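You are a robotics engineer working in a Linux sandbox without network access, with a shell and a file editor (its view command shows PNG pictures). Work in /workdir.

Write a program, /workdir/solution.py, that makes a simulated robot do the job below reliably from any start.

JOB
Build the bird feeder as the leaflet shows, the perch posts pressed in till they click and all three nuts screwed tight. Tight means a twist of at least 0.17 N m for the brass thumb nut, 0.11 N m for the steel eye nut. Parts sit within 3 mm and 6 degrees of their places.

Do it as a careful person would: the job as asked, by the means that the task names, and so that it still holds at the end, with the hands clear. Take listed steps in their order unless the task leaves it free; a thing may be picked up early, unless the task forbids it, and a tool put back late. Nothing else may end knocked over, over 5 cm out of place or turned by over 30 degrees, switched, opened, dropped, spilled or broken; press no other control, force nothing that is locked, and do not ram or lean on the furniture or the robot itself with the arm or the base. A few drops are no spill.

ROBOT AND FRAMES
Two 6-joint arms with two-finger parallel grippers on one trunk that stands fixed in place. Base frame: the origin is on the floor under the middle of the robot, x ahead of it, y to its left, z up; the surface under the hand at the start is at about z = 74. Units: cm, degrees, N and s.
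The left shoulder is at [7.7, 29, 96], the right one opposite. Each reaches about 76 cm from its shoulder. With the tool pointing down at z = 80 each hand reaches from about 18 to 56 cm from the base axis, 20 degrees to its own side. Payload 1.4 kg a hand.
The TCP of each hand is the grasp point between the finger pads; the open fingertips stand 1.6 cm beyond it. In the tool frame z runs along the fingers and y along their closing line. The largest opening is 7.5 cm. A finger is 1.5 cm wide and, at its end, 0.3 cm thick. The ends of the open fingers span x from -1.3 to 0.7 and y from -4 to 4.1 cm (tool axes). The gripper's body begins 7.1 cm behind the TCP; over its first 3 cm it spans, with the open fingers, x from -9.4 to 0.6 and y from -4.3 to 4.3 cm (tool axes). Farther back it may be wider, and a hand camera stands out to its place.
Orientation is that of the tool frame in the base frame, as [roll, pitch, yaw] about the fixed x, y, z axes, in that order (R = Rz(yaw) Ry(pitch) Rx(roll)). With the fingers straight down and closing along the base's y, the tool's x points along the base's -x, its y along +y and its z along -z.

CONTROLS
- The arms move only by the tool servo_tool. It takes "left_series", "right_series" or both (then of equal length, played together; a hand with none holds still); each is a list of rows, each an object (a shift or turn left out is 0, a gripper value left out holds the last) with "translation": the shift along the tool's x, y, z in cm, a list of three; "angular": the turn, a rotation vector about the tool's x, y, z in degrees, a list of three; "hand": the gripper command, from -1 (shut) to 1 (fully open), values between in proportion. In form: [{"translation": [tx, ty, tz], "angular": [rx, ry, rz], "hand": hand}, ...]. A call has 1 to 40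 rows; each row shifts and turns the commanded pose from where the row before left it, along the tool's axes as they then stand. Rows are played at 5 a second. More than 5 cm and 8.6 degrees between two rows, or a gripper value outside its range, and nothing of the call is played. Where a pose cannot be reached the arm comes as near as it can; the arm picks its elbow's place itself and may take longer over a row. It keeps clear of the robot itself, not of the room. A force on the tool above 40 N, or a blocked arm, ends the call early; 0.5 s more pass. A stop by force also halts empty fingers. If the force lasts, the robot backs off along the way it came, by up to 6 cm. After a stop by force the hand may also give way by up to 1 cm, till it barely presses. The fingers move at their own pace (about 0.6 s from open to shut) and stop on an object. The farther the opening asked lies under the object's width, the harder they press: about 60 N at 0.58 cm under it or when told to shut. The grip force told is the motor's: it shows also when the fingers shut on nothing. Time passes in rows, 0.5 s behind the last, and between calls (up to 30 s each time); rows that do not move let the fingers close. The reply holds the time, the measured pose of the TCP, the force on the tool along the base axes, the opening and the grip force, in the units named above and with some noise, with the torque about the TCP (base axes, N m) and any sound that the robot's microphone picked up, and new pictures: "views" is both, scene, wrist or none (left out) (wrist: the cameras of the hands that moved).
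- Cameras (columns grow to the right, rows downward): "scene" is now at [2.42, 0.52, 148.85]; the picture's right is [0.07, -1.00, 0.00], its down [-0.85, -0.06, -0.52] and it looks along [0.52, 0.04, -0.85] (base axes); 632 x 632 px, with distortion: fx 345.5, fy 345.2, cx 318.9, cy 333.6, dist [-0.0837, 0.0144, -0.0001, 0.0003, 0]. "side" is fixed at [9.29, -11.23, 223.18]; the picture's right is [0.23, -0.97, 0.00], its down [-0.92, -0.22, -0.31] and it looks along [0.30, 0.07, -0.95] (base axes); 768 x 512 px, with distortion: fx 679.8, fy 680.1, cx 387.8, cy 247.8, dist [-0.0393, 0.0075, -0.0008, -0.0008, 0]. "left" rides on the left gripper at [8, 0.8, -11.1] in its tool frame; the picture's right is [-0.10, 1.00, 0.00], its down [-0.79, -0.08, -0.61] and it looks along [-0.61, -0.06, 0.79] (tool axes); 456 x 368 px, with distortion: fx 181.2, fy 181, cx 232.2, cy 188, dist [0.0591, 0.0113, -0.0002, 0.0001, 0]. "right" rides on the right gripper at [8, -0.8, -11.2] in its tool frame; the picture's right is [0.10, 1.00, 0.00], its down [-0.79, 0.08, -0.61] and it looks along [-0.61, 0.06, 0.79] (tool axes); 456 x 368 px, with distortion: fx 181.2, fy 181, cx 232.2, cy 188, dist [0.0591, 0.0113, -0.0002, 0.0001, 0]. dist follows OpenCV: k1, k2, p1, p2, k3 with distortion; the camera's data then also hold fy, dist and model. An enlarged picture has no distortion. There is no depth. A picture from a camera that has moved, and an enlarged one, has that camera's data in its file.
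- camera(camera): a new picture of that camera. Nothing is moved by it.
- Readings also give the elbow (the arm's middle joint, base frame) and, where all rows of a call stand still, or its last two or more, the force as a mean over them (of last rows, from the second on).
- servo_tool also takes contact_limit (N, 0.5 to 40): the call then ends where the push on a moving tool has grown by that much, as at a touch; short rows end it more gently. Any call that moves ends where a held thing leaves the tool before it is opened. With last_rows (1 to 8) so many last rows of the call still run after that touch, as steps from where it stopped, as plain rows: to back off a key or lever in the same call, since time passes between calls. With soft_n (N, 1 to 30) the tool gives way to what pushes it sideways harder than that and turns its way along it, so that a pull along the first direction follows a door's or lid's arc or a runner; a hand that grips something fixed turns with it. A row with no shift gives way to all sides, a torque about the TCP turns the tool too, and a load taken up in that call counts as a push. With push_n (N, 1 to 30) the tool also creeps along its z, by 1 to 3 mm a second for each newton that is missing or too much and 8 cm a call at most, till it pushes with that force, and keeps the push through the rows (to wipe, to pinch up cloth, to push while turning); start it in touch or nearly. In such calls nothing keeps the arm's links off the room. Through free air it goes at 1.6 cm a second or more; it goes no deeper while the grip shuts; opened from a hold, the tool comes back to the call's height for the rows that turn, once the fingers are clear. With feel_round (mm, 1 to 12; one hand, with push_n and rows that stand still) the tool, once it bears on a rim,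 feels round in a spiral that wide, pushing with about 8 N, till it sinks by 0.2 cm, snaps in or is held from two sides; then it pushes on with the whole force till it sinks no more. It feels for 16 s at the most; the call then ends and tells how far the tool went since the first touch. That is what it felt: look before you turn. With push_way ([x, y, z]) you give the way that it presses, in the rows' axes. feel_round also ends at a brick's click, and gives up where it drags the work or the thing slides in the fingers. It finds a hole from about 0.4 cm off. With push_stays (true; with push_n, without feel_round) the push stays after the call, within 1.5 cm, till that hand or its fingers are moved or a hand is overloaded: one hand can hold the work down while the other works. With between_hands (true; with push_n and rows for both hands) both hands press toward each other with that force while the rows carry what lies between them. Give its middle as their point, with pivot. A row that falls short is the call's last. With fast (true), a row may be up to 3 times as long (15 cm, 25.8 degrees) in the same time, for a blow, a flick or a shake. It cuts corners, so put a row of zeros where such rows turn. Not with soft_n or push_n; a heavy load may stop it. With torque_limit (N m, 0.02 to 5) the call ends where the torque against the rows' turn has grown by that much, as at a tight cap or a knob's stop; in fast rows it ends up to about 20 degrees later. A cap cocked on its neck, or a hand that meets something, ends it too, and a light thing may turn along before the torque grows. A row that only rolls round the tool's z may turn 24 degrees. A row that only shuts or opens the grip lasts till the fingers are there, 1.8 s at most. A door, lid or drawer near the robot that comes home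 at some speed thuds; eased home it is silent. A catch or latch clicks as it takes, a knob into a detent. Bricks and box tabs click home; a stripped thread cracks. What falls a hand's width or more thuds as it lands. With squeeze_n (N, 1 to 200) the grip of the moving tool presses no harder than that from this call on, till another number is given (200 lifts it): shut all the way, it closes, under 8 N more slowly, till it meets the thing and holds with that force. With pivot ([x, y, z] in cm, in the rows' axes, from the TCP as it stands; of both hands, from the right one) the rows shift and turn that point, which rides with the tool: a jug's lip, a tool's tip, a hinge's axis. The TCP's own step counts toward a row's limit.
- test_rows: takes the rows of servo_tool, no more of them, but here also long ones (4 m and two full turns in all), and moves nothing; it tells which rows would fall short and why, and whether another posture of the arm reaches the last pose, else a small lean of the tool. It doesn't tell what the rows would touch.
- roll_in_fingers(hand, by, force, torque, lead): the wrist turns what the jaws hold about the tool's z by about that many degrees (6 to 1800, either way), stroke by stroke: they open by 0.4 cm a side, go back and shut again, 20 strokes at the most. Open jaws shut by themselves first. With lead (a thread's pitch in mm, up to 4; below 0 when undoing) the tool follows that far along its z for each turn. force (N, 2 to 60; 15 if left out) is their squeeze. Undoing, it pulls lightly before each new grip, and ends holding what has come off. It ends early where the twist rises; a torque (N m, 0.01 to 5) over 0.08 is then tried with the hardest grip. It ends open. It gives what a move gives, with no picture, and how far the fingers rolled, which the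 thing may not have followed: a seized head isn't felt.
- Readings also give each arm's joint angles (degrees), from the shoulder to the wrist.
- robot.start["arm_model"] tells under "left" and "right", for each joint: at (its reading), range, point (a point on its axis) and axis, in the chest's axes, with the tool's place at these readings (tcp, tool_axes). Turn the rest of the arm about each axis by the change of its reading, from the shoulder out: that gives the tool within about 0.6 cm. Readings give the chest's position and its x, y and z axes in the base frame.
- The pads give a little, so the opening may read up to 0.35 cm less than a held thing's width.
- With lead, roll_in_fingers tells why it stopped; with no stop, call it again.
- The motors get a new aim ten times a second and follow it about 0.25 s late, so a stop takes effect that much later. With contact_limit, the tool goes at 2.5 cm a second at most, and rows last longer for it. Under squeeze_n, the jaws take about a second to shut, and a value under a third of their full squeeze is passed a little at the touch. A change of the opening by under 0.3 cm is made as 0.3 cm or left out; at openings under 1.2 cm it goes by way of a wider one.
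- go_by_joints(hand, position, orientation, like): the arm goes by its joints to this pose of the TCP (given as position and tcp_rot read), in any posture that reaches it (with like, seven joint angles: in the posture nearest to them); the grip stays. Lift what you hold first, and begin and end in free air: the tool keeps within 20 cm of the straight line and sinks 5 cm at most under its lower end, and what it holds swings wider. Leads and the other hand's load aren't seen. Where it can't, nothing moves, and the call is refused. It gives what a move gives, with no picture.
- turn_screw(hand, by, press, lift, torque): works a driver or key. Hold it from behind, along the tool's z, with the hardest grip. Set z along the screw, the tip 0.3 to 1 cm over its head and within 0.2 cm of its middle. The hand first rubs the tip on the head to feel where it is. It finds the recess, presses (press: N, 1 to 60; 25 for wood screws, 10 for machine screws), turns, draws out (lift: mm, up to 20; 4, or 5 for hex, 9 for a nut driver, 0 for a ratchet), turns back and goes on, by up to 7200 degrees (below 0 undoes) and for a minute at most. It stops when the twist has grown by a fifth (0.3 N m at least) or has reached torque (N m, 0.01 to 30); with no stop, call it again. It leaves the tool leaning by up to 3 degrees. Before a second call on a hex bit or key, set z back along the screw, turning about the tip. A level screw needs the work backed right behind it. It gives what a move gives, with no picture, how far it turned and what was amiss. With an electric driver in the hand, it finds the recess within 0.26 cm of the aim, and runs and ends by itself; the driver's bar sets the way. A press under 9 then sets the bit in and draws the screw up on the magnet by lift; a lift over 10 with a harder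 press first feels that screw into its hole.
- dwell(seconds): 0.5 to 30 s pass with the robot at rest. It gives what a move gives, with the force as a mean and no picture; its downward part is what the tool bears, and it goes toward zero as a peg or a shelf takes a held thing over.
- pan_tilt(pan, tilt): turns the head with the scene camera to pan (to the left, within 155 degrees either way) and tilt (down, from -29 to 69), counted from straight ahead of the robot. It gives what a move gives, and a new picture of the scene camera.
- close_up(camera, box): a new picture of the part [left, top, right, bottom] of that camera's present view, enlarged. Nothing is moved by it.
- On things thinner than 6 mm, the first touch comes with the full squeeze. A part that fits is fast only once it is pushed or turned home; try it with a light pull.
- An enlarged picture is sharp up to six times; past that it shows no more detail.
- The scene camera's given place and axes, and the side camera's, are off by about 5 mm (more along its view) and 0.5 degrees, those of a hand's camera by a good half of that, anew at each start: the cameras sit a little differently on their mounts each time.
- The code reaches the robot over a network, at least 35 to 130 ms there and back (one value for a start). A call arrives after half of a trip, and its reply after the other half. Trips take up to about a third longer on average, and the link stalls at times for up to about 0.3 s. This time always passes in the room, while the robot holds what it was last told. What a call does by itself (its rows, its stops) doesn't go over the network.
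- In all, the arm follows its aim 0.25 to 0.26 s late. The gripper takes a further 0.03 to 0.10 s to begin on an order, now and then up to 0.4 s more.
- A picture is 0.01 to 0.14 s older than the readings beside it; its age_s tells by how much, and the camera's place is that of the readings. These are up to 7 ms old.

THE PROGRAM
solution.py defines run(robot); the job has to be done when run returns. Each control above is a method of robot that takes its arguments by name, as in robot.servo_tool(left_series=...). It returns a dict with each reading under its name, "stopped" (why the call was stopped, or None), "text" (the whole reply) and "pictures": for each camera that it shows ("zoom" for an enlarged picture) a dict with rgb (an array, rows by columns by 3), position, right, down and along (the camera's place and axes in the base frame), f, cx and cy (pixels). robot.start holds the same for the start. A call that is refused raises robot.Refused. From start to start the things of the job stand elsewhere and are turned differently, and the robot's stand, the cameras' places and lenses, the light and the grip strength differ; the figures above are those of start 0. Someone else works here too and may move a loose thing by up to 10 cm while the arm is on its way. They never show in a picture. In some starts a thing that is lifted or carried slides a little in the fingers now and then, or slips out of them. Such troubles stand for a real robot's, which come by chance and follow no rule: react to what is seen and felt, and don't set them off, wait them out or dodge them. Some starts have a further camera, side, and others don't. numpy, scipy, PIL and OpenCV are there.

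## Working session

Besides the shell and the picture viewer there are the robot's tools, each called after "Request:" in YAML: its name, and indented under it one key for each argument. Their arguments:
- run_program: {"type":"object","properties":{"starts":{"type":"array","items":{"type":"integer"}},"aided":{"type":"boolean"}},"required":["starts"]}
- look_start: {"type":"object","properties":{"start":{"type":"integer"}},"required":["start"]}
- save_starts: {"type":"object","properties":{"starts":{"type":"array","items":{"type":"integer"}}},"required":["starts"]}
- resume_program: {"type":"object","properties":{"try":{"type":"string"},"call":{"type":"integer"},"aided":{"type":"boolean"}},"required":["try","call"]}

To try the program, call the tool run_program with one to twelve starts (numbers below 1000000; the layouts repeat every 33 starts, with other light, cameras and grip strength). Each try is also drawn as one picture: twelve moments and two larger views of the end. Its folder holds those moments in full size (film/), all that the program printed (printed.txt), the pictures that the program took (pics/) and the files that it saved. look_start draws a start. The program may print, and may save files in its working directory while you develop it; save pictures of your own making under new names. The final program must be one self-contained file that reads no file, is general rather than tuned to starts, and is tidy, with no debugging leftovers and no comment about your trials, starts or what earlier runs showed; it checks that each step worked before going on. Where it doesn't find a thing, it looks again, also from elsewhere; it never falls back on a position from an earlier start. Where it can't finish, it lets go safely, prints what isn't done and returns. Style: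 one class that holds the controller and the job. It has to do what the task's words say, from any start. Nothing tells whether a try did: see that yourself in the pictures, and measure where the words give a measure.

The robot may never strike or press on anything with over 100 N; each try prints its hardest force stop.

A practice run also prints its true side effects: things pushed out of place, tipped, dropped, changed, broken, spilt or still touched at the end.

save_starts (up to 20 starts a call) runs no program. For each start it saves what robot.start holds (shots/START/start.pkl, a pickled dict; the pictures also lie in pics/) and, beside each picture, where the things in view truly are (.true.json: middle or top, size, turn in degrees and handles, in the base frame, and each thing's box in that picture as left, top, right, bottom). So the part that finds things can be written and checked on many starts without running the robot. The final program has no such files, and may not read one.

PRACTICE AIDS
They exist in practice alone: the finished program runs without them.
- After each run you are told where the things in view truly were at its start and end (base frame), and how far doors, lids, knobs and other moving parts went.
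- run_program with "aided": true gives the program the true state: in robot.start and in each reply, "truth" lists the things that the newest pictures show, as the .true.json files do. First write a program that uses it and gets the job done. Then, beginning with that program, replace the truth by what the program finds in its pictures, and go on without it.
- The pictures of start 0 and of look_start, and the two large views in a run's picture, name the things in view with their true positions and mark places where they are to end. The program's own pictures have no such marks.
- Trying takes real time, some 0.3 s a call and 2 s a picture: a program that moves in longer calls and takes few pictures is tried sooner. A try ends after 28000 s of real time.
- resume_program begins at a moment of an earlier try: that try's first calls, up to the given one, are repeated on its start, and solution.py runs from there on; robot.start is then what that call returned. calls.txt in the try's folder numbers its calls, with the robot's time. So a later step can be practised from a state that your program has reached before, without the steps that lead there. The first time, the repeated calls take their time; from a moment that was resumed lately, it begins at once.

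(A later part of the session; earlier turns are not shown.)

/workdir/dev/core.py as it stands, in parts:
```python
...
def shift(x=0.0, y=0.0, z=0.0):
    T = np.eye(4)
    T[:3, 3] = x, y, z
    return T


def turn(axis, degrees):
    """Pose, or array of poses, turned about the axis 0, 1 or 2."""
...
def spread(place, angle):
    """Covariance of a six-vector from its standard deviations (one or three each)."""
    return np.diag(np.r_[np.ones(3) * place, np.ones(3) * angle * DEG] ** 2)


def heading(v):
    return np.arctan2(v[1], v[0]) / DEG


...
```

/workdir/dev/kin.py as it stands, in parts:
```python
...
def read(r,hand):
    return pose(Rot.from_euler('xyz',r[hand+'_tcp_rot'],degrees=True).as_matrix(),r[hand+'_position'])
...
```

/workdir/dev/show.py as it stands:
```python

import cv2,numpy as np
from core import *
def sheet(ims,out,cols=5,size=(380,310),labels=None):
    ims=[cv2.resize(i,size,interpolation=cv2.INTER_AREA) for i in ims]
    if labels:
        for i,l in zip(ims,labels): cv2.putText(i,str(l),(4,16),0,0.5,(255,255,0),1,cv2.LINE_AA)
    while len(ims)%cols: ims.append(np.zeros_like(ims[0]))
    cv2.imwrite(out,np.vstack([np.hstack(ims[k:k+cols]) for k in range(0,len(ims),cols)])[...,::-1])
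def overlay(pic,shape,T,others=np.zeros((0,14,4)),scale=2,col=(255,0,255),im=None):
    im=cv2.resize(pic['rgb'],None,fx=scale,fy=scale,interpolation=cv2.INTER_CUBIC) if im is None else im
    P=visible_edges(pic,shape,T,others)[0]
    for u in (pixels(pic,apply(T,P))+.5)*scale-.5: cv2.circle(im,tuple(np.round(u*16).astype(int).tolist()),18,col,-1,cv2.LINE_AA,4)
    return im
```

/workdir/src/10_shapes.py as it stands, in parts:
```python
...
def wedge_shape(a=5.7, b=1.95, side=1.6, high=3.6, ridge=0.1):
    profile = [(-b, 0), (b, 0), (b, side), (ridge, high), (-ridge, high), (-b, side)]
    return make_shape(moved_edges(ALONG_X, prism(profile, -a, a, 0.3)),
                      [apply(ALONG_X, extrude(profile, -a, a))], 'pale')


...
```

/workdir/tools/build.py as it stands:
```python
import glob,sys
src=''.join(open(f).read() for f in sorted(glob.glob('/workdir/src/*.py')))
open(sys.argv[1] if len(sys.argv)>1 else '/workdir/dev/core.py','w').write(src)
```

View /workdir/tmp/a.png

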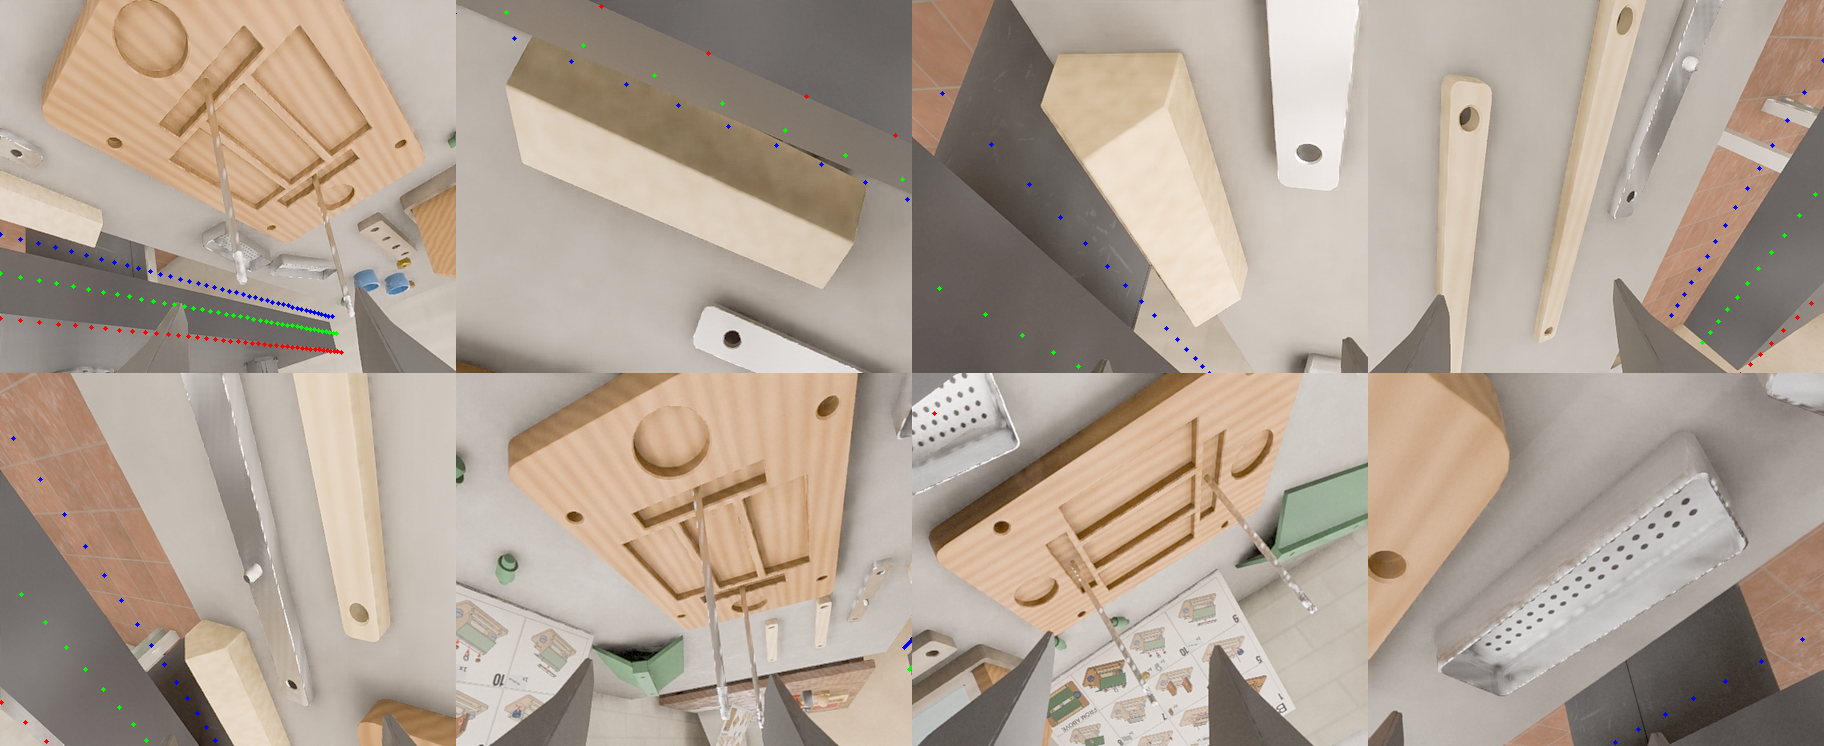

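```bash
cd /workdir && python3 - <<'EOF'
import pickle,sys
sys.path.insert(0,'dev')
from show import *
L=pickle.load(open('runs/008_start1/log.pkl','rb'))
H=[l for l in L if l['pic']['camera']!='scene']
print([(k,l['tag']) for k,l in enumerate(H) if k>45])
g=lambda im:(255*(im/255.)**0.75).astype(np.uint8)
sheet([g(H[k]['pic']['rgb']) for k in (67,72,70,77,79,81,47,49,52,19,58,62)],'tmp/a.png',3,(638,522))
EOF
```

```text
[(46, 'cup'), (47, 'cup'), (48, 'cup'), (49, 'cup'), (50, 'thumb'), (51, 'thumb'), (52, 'thumb'), (53, 'holder'), (54, 'holder'), (55, 'holder'), (56, 'holder'), (57, 'end'), (58, 'end'), (59, 'end'), (60, 'end'), (61, 'end'), (62, 'end'), (63, 'pane'), (64, 'pane'), (65, 'pane'), (66, 'pane'), (67, 'post'), (68, 'post'), (69, 'post'), (70, 'post'), (71, 'post'), (72, 'post'), (73, 'post 2'), (74, 'post 2'), (75, 'post 2'), (76, 'post 2'), (77, 'eye'), (78, 'eye'), (79, 'eye'), (80, 'eye'), (81, 'eye'), (82, 'eye')]
```

View /workdir/tmp/a.png

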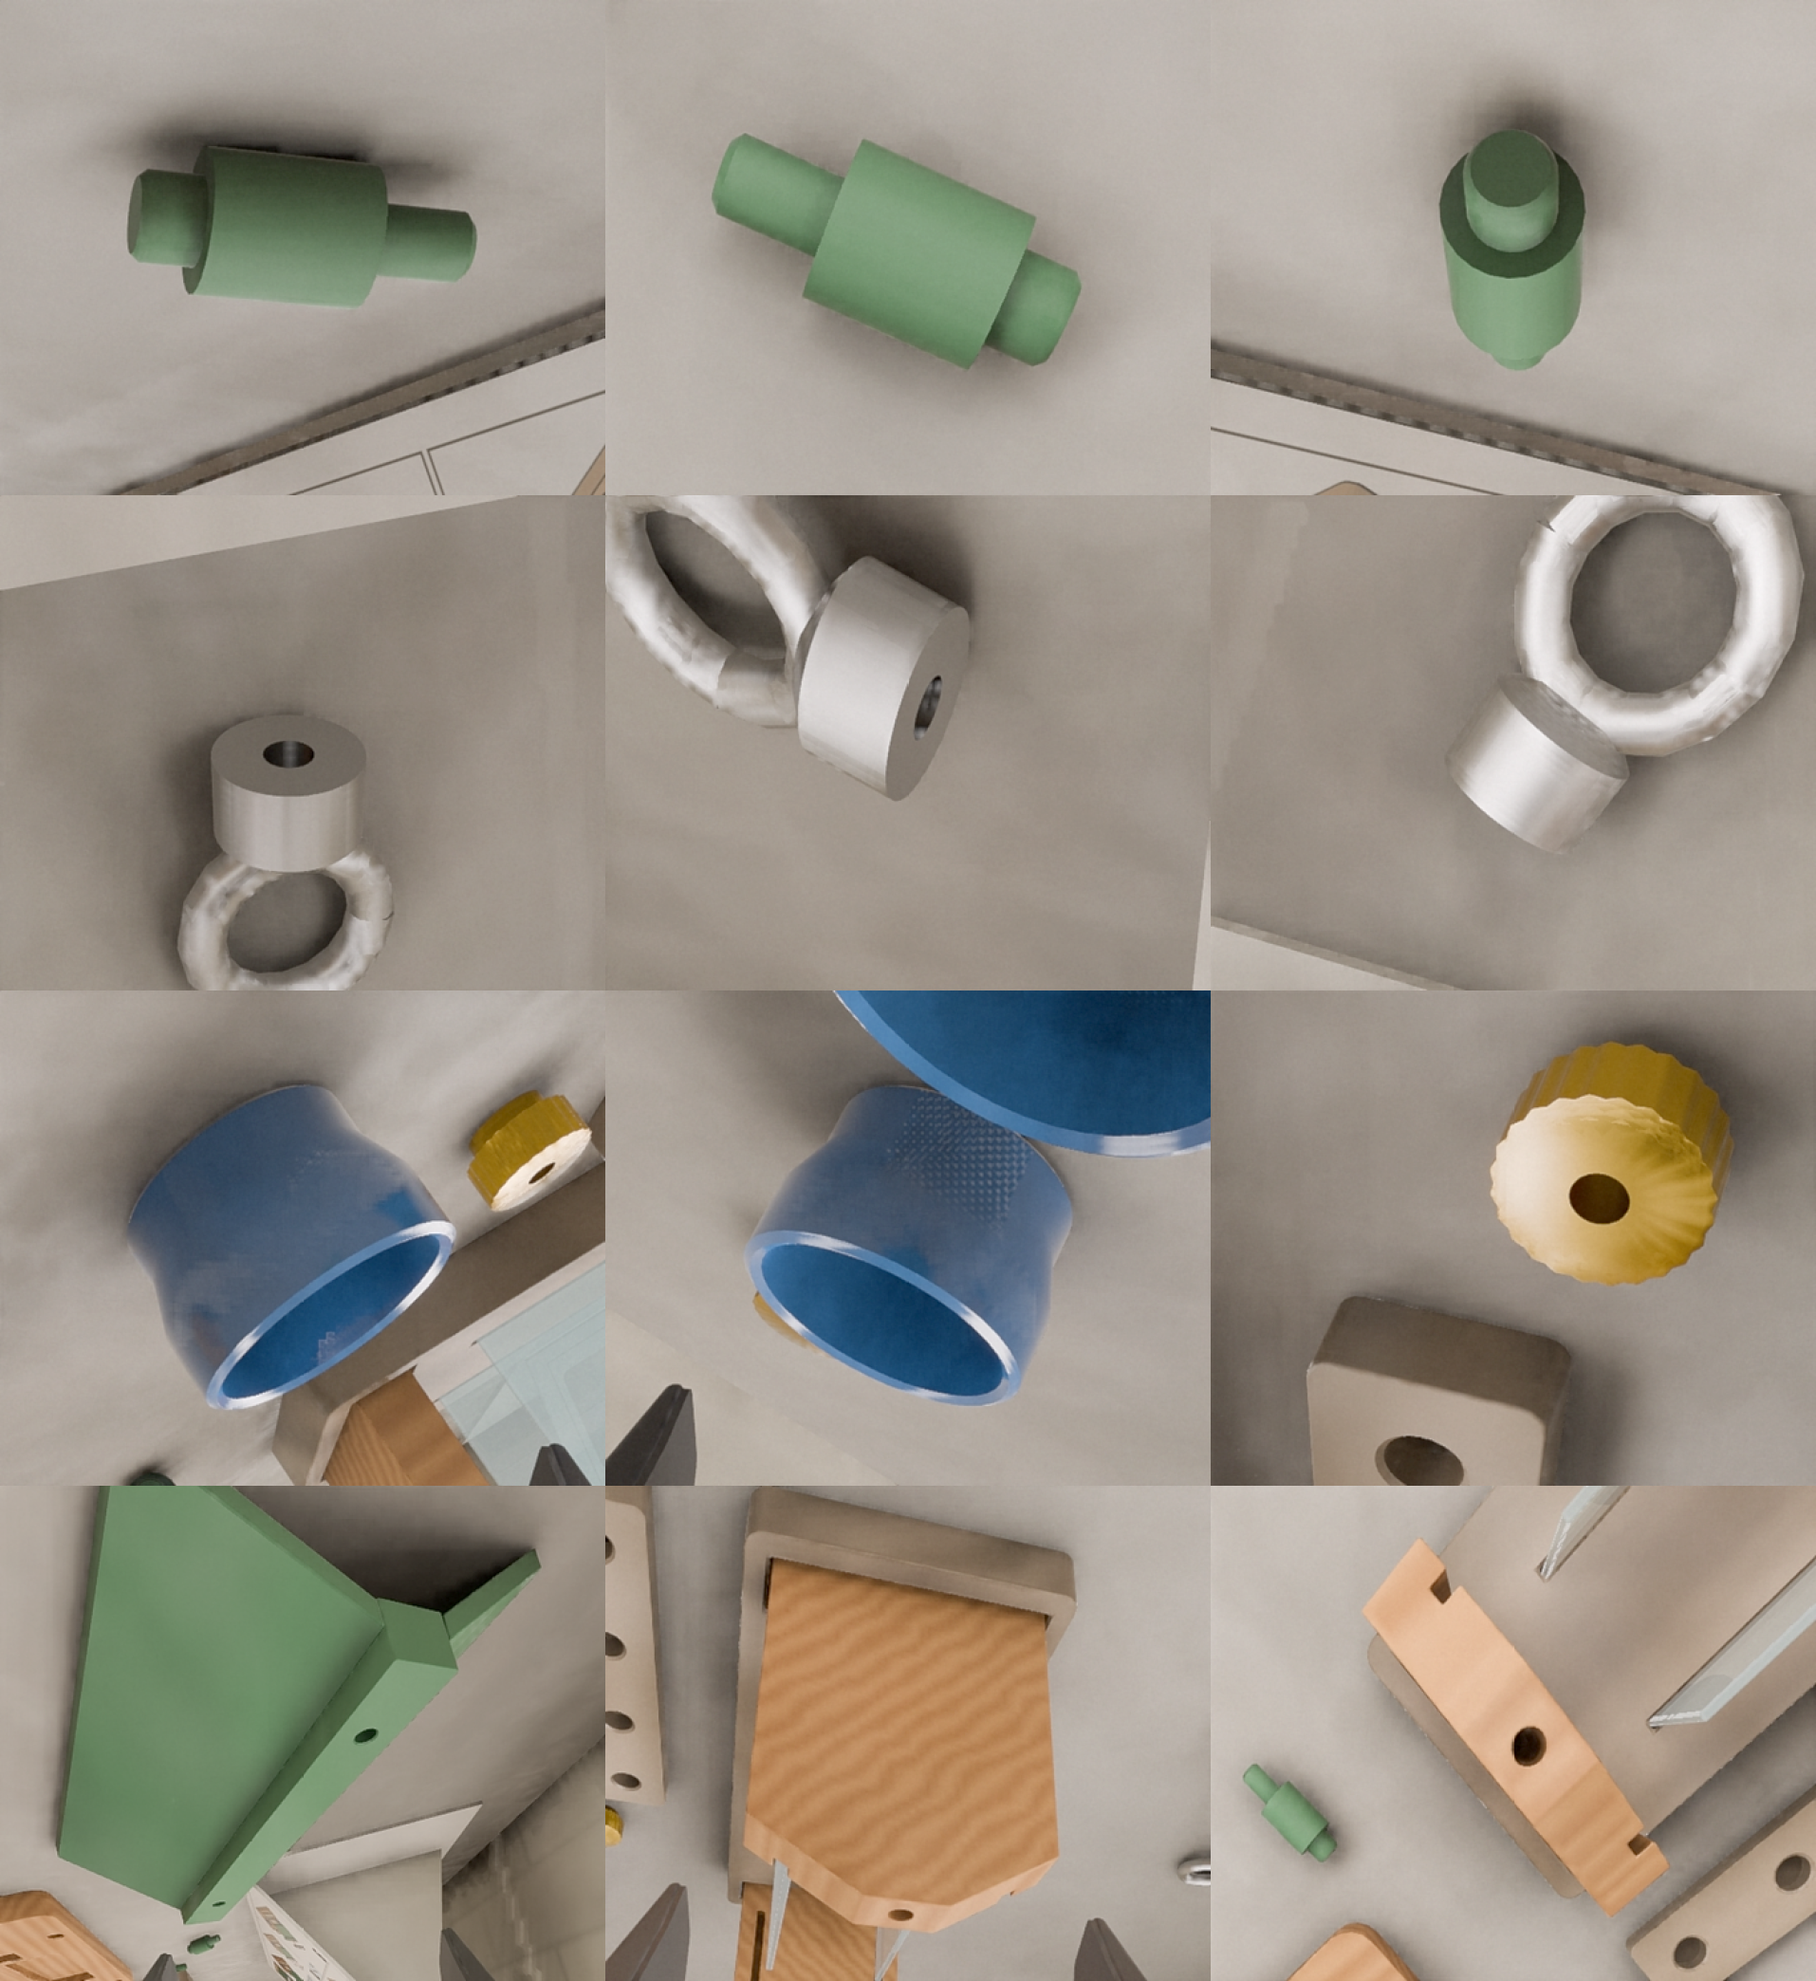

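View /workdir/tmp/a.png

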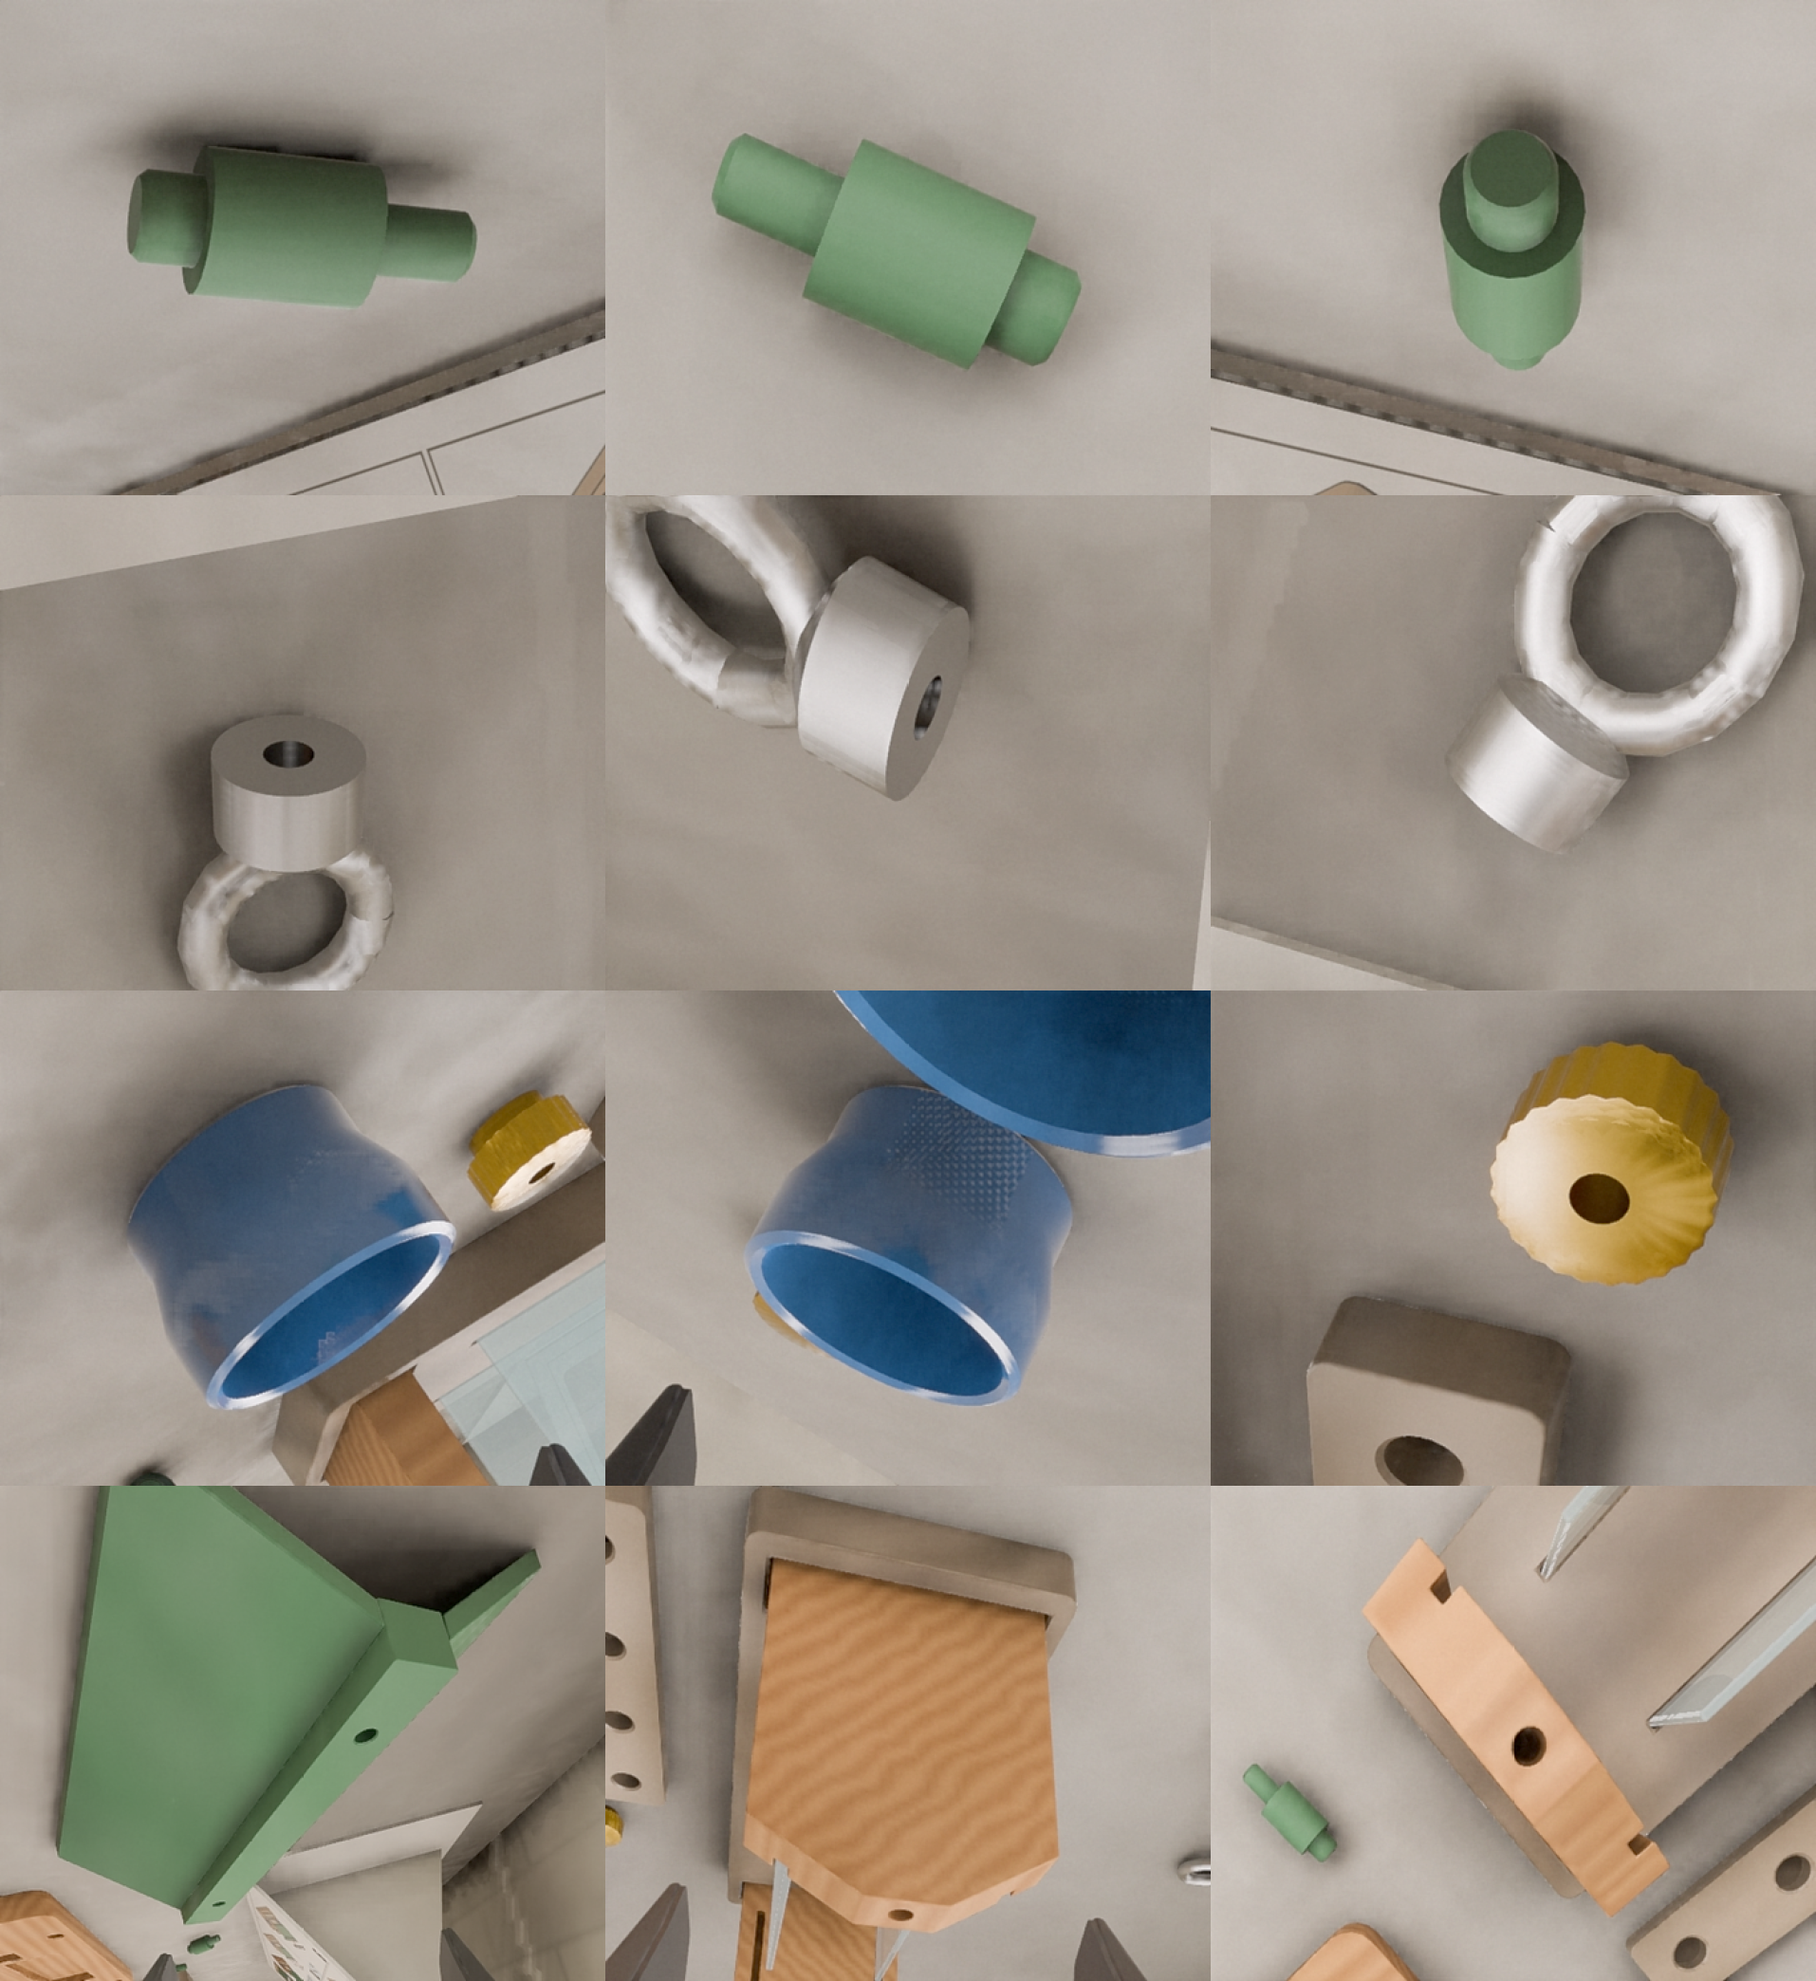

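```bash
cd /workdir && sed -i 's/def post_shape(.*/def post_shape(foot=0.495, body=0.797, pin=0.395, low=0.76, high=2.77, top=4.05, bevel=0.06):/; s/def cup_shape(.*/def cup_shape(foot=2.06, outer=2.41, inner=2.1, low=1.0, ledge=1.7, high=3.0):/; s/def thumb_shape(.*/def thumb_shape(hub=0.85, outer=1.22, low=0.3, high=1.2, hole=0.32):/' src/10_shapes.py && python3 tools/build.py && python3 - <<'EOF'
s=open('tmp/fitd.py').read()
s=s.replace("if 'post' in which","""def at(k,u,v,z):
    l=L[k+21]; p=l['pic']; T=l['eye']; d=T[:3,:3]@[(u-p['cx'])/p['f'],(v-p['cy'])/p['f'],1]
    return T[:3,3]+d*(z-T[2,3])/d[2]
a,b=at(77,217,195,74.85),at(77,215,319,74.5); EYE=shift(*a)@turn(2,heading(b-a))@turn(1,100)@turn(2,90); TH=at(52,292,156,75.2); print(a,b,TH)
if 'post' in which""").replace("{'thumb':pos(-0.3,1.8)}","{'thumb':lambda X:shift(TH[0],TH[1],74)}").replace("{'eye':pos(0,2.2)}","{'eye':lambda X:EYE}").replace("(spread(.6,10),spread(.4,6),spread(.2,3))","(spread(.25,5),spread(.2,3))")
open('tmp/fitd.py','w').write(s)
EOF
rm tmp/a.png; python3 tmp/fitd.py thumb eye wedge pan 2>&1 | tail -12
```

```text
[ 69.10421334 -34.87405444  74.85      ] [ 68.35036391 -37.23381257  74.5       ] [ 35.12690516 -41.10602763  75.2       ]
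['thumb'] score [0.9  0.62 0.73 0.64] outer=1.226(0.005) low=0.258(0.010) high=1.145(0.011) hole=0.329(0.003)
['thumb'] score [0.9  0.63 0.72 0.64] outer=1.226(0.005) low=0.255(0.010) high=1.143(0.011) hole=0.329(0.003)
['eye'] score [0.75 0.63 0.61 0.52 0.41] collar=0.992(0.005) high=1.116(0.006) centre=2.678(0.012) ring=1.277(0.006) wire=0.330(0.002) hole=0.336(0.006)
['eye'] score [0.75 0.65 0.65 0.53 0.53] collar=0.994(0.005) high=1.111(0.006) centre=2.683(0.012) ring=1.276(0.006) wire=0.333(0.002) hole=0.336(0.006)
['pan', 'pan 2'] score [0.83 0.76 0.71 0.66 0.51 0.73] b=1.976(0.004) high=1.784(0.012) corner=0.417(0.021)
['pan', 'pan 2'] score [0.83 0.77 0.75 0.66 0.51 0.73] b=1.976(0.004) high=1.780(0.012) corner=0.435(0.021)
['wedge'] score [0.77 0.89 0.75 0.64] b=1.969(0.007) side=1.730(0.021) high=3.574(0.025) ridge=0.000(0.005)
['wedge'] score [0.77 0.89 0.76 0.66] b=1.970(0.007) side=1.727(0.023) high=3.566(0.026) ridge=0.000(0.004)
```

View /workdir/tmp/a.png

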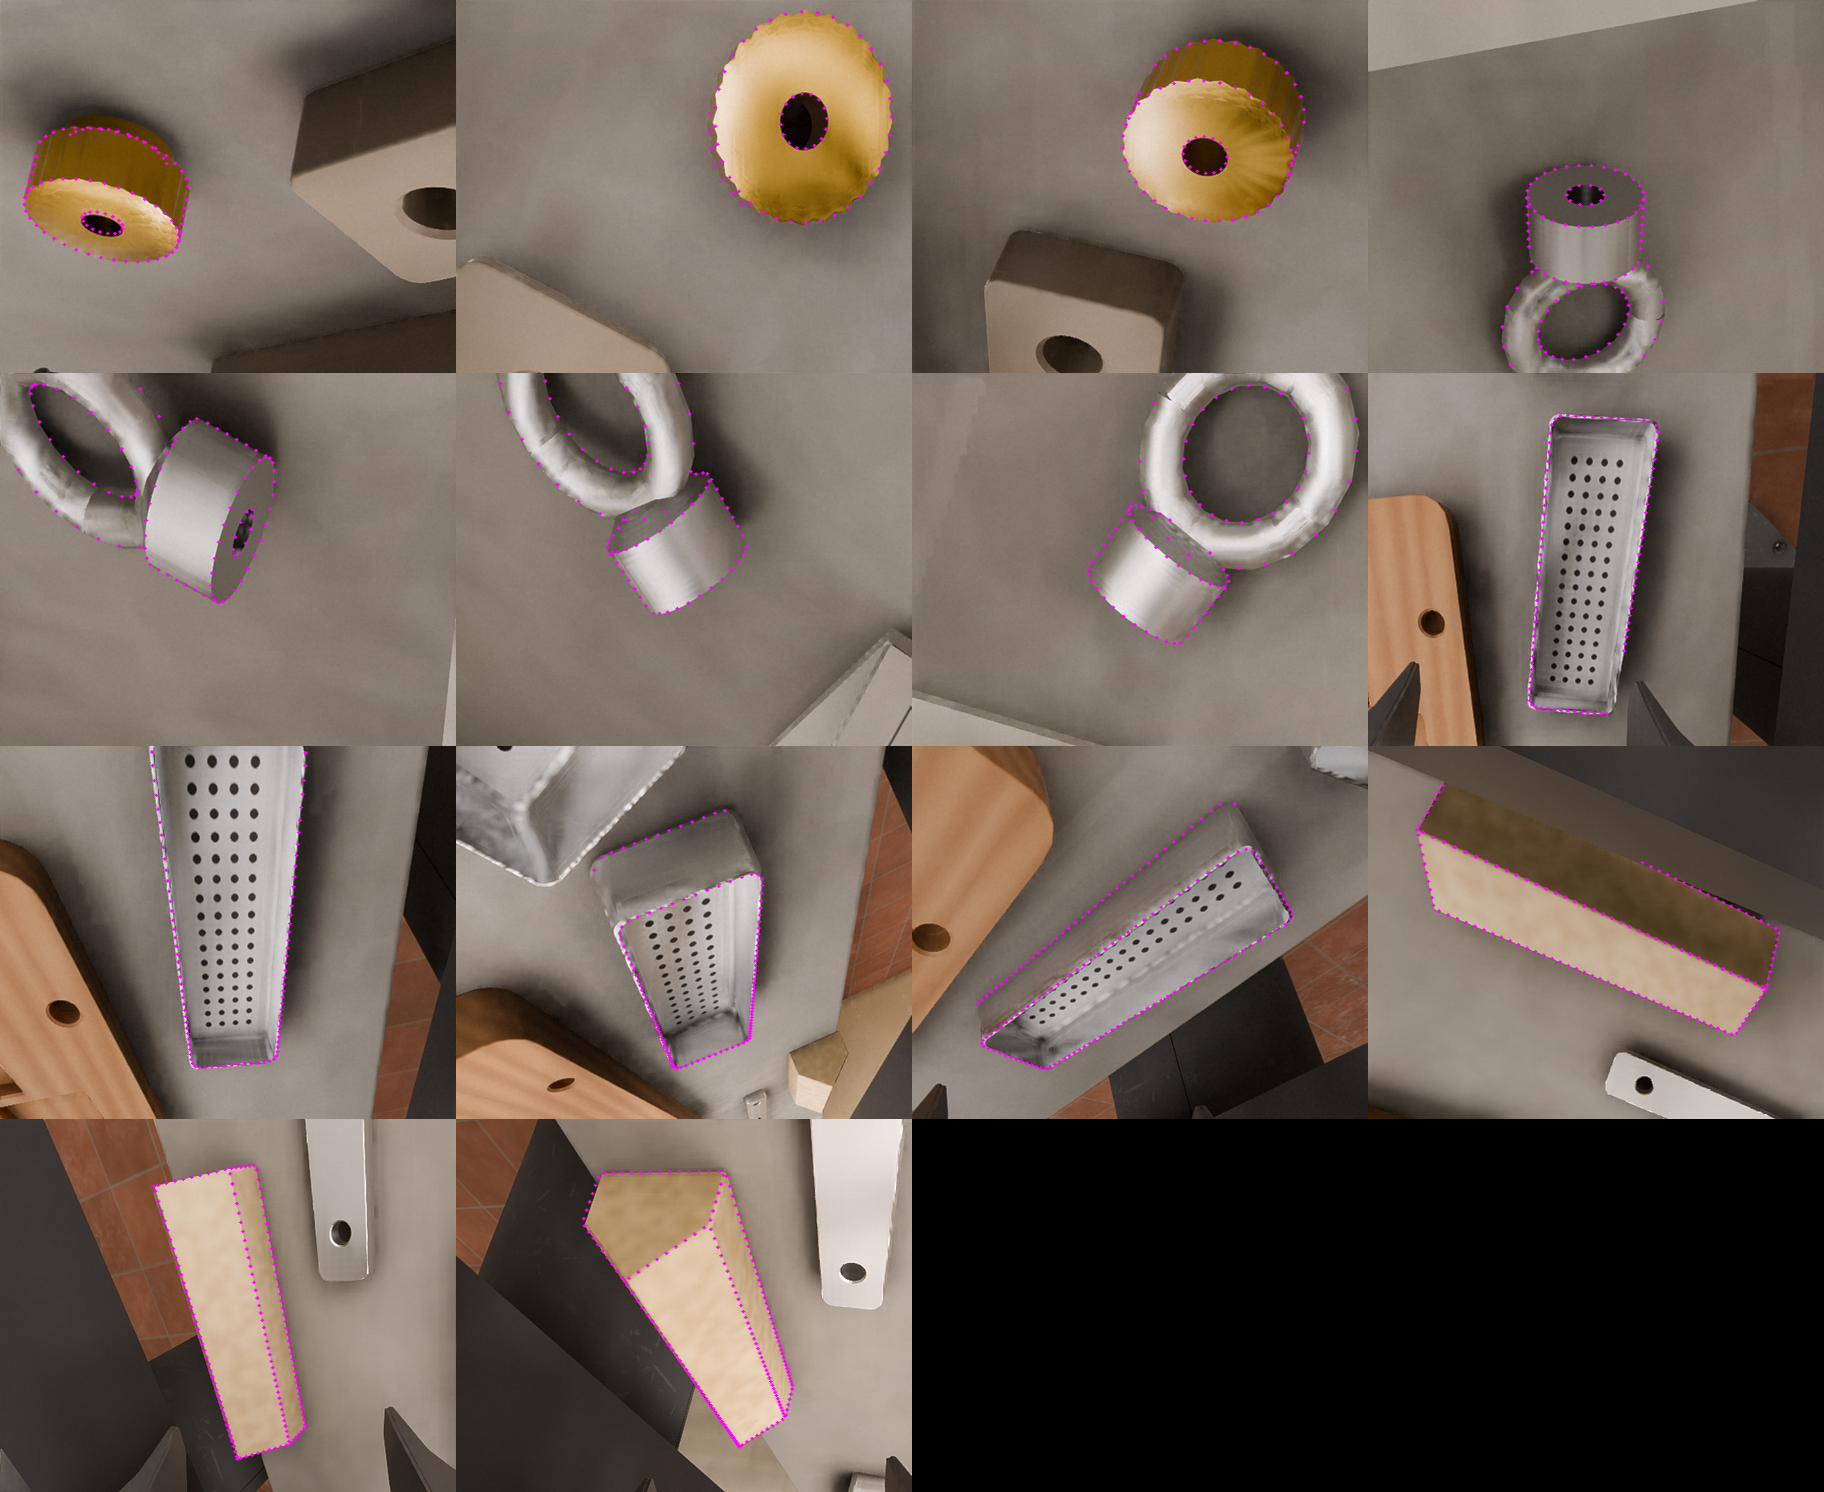

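```bash
cd /workdir && sed -i 's/def thumb_shape(.*/def thumb_shape(hub=0.85, outer=1.22, low=0.55, high=1.45, hole=0.32):/; s/def eye_shape(.*/def eye_shape(collar=1.0, high=1.11, centre=2.69, ring=1.28, wire=0.33, hole=0.33):/; s/def pan_shape(.*/def pan_shape(a=5.7, b=1.98, high=1.8, corner=0.42):/; s/def wedge_shape(.*/def wedge_shape(a=5.7, b=1.97, side=1.74, high=3.6):/; s/(ridge, high), (-ridge, high), (-b, side)\]/(0, high), (-b, side)]/' src/10_shapes.py && python3 tools/build.py && sed -i "s/'outer low high hole'/'hub outer low high hole'/" tmp/fitd.py && rm tmp/a.png; python3 tmp/fitd.py thumb rail bar holder end roof pane 2>&1 | tail -14
```

```text
['thumb'] score [0.88 0.66 0.73 0.62] hub=0.901(0.011) outer=1.230(0.005) low=0.461(0.013) high=1.358(0.013) hole=0.330(0.003)
['thumb'] score [0.89 0.68 0.72 0.62] hub=0.906(0.011) outer=1.231(0.005) low=0.458(0.013) high=1.351(0.014) hole=0.331(0.003)
['rail', 'rail 2'] score [0.85 0.8  0.89 0.77 0.77 0.86] b=0.898(0.003) high=0.937(0.012) corner=0.387(0.029) hole=9.994(0.013) radius=0.445(0.006)
['rail', 'rail 2'] score [0.85 0.8  0.89 0.77 0.77 0.86] b=0.898(0.003) high=0.937(0.012) corner=0.387(0.029) hole=9.994(0.013) radius=0.445(0.006)
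['bar'] score [0.84 0.62 0.9  0.6  0.76] b=0.986(0.004) high=0.770(0.012) corner=0.403(0.035) hole=7.393(0.016) radius=0.365(0.007) stud=0.274(0.011) top=1.600(0.200)
['bar'] score [0.84 0.62 0.9  0.6  0.76] b=0.986(0.004) high=0.770(0.012) corner=0.404(0.035) hole=7.393(0.016) radius=0.365(0.007) stud=0.275(0.011) top=1.600(0.200)
['holder'] score [0.39 0.52 0.57 0.52 0.81] a=7.978(0.044) b=1.663(0.008) high=1.388(0.014) corner=0.001(0.059) pitch=4.133(0.019) radius=0.574(0.006)
['holder'] score [0.4  0.51 0.46 0.55 0.81] a=8.100(0.045) b=1.681(0.009) high=1.352(0.013) corner=0.007(0.064) pitch=4.158(0.020) radius=0.580(0.007)
['end', 'end 2'] score [0.8  0.82 0.8  0.68 0.65 0.63 0.79 0.71] a=0.890(0.003) b=4.461(0.013) eave=10.422(0.013) ridge=1.178(0.010) groove=2.907(0.012) wide=0.272(0.008) bore=0.354(0.007)
['end', 'end 2'] score [0.8  0.82 0.8  0.69 0.65 0.62 0.79 0.71] a=0.890(0.003) b=4.461(0.013) eave=10.421(0.013) ridge=1.178(0.010) groove=2.936(0.012) wide=0.244(0.008) bore=0.354(0.007)
['roof'] score [0.74 0.78 0.69 0.74 0.76 0.81] b=7.360(0.014) ridge=1.215(0.006) top=5.430(0.057) under=3.516(0.067) neck=4.442(0.058) eave=0.389(0.060) foot=6.774(0.095) hole=7.388(0.017) radius=0.357(0.011)
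['roof'] score [0.75 0.78 0.72 0.77 0.76 0.81] b=7.367(0.014) ridge=1.213(0.006) top=5.446(0.056) under=3.600(0.064) neck=4.469(0.057) eave=0.390(0.058) foot=6.869(0.092) hole=7.395(0.017) radius=0.357(0.011)
['pane', 'pane 2'] score [0.65 0.62 0.64 0.48 0.61] b=0.124(0.003) high=7.965(0.090)
['pane', 'pane 2'] score [0.68 0.44 0.55 0.64 0.5  0.64] b=0.117(0.003) high=8.059(0.084)
```

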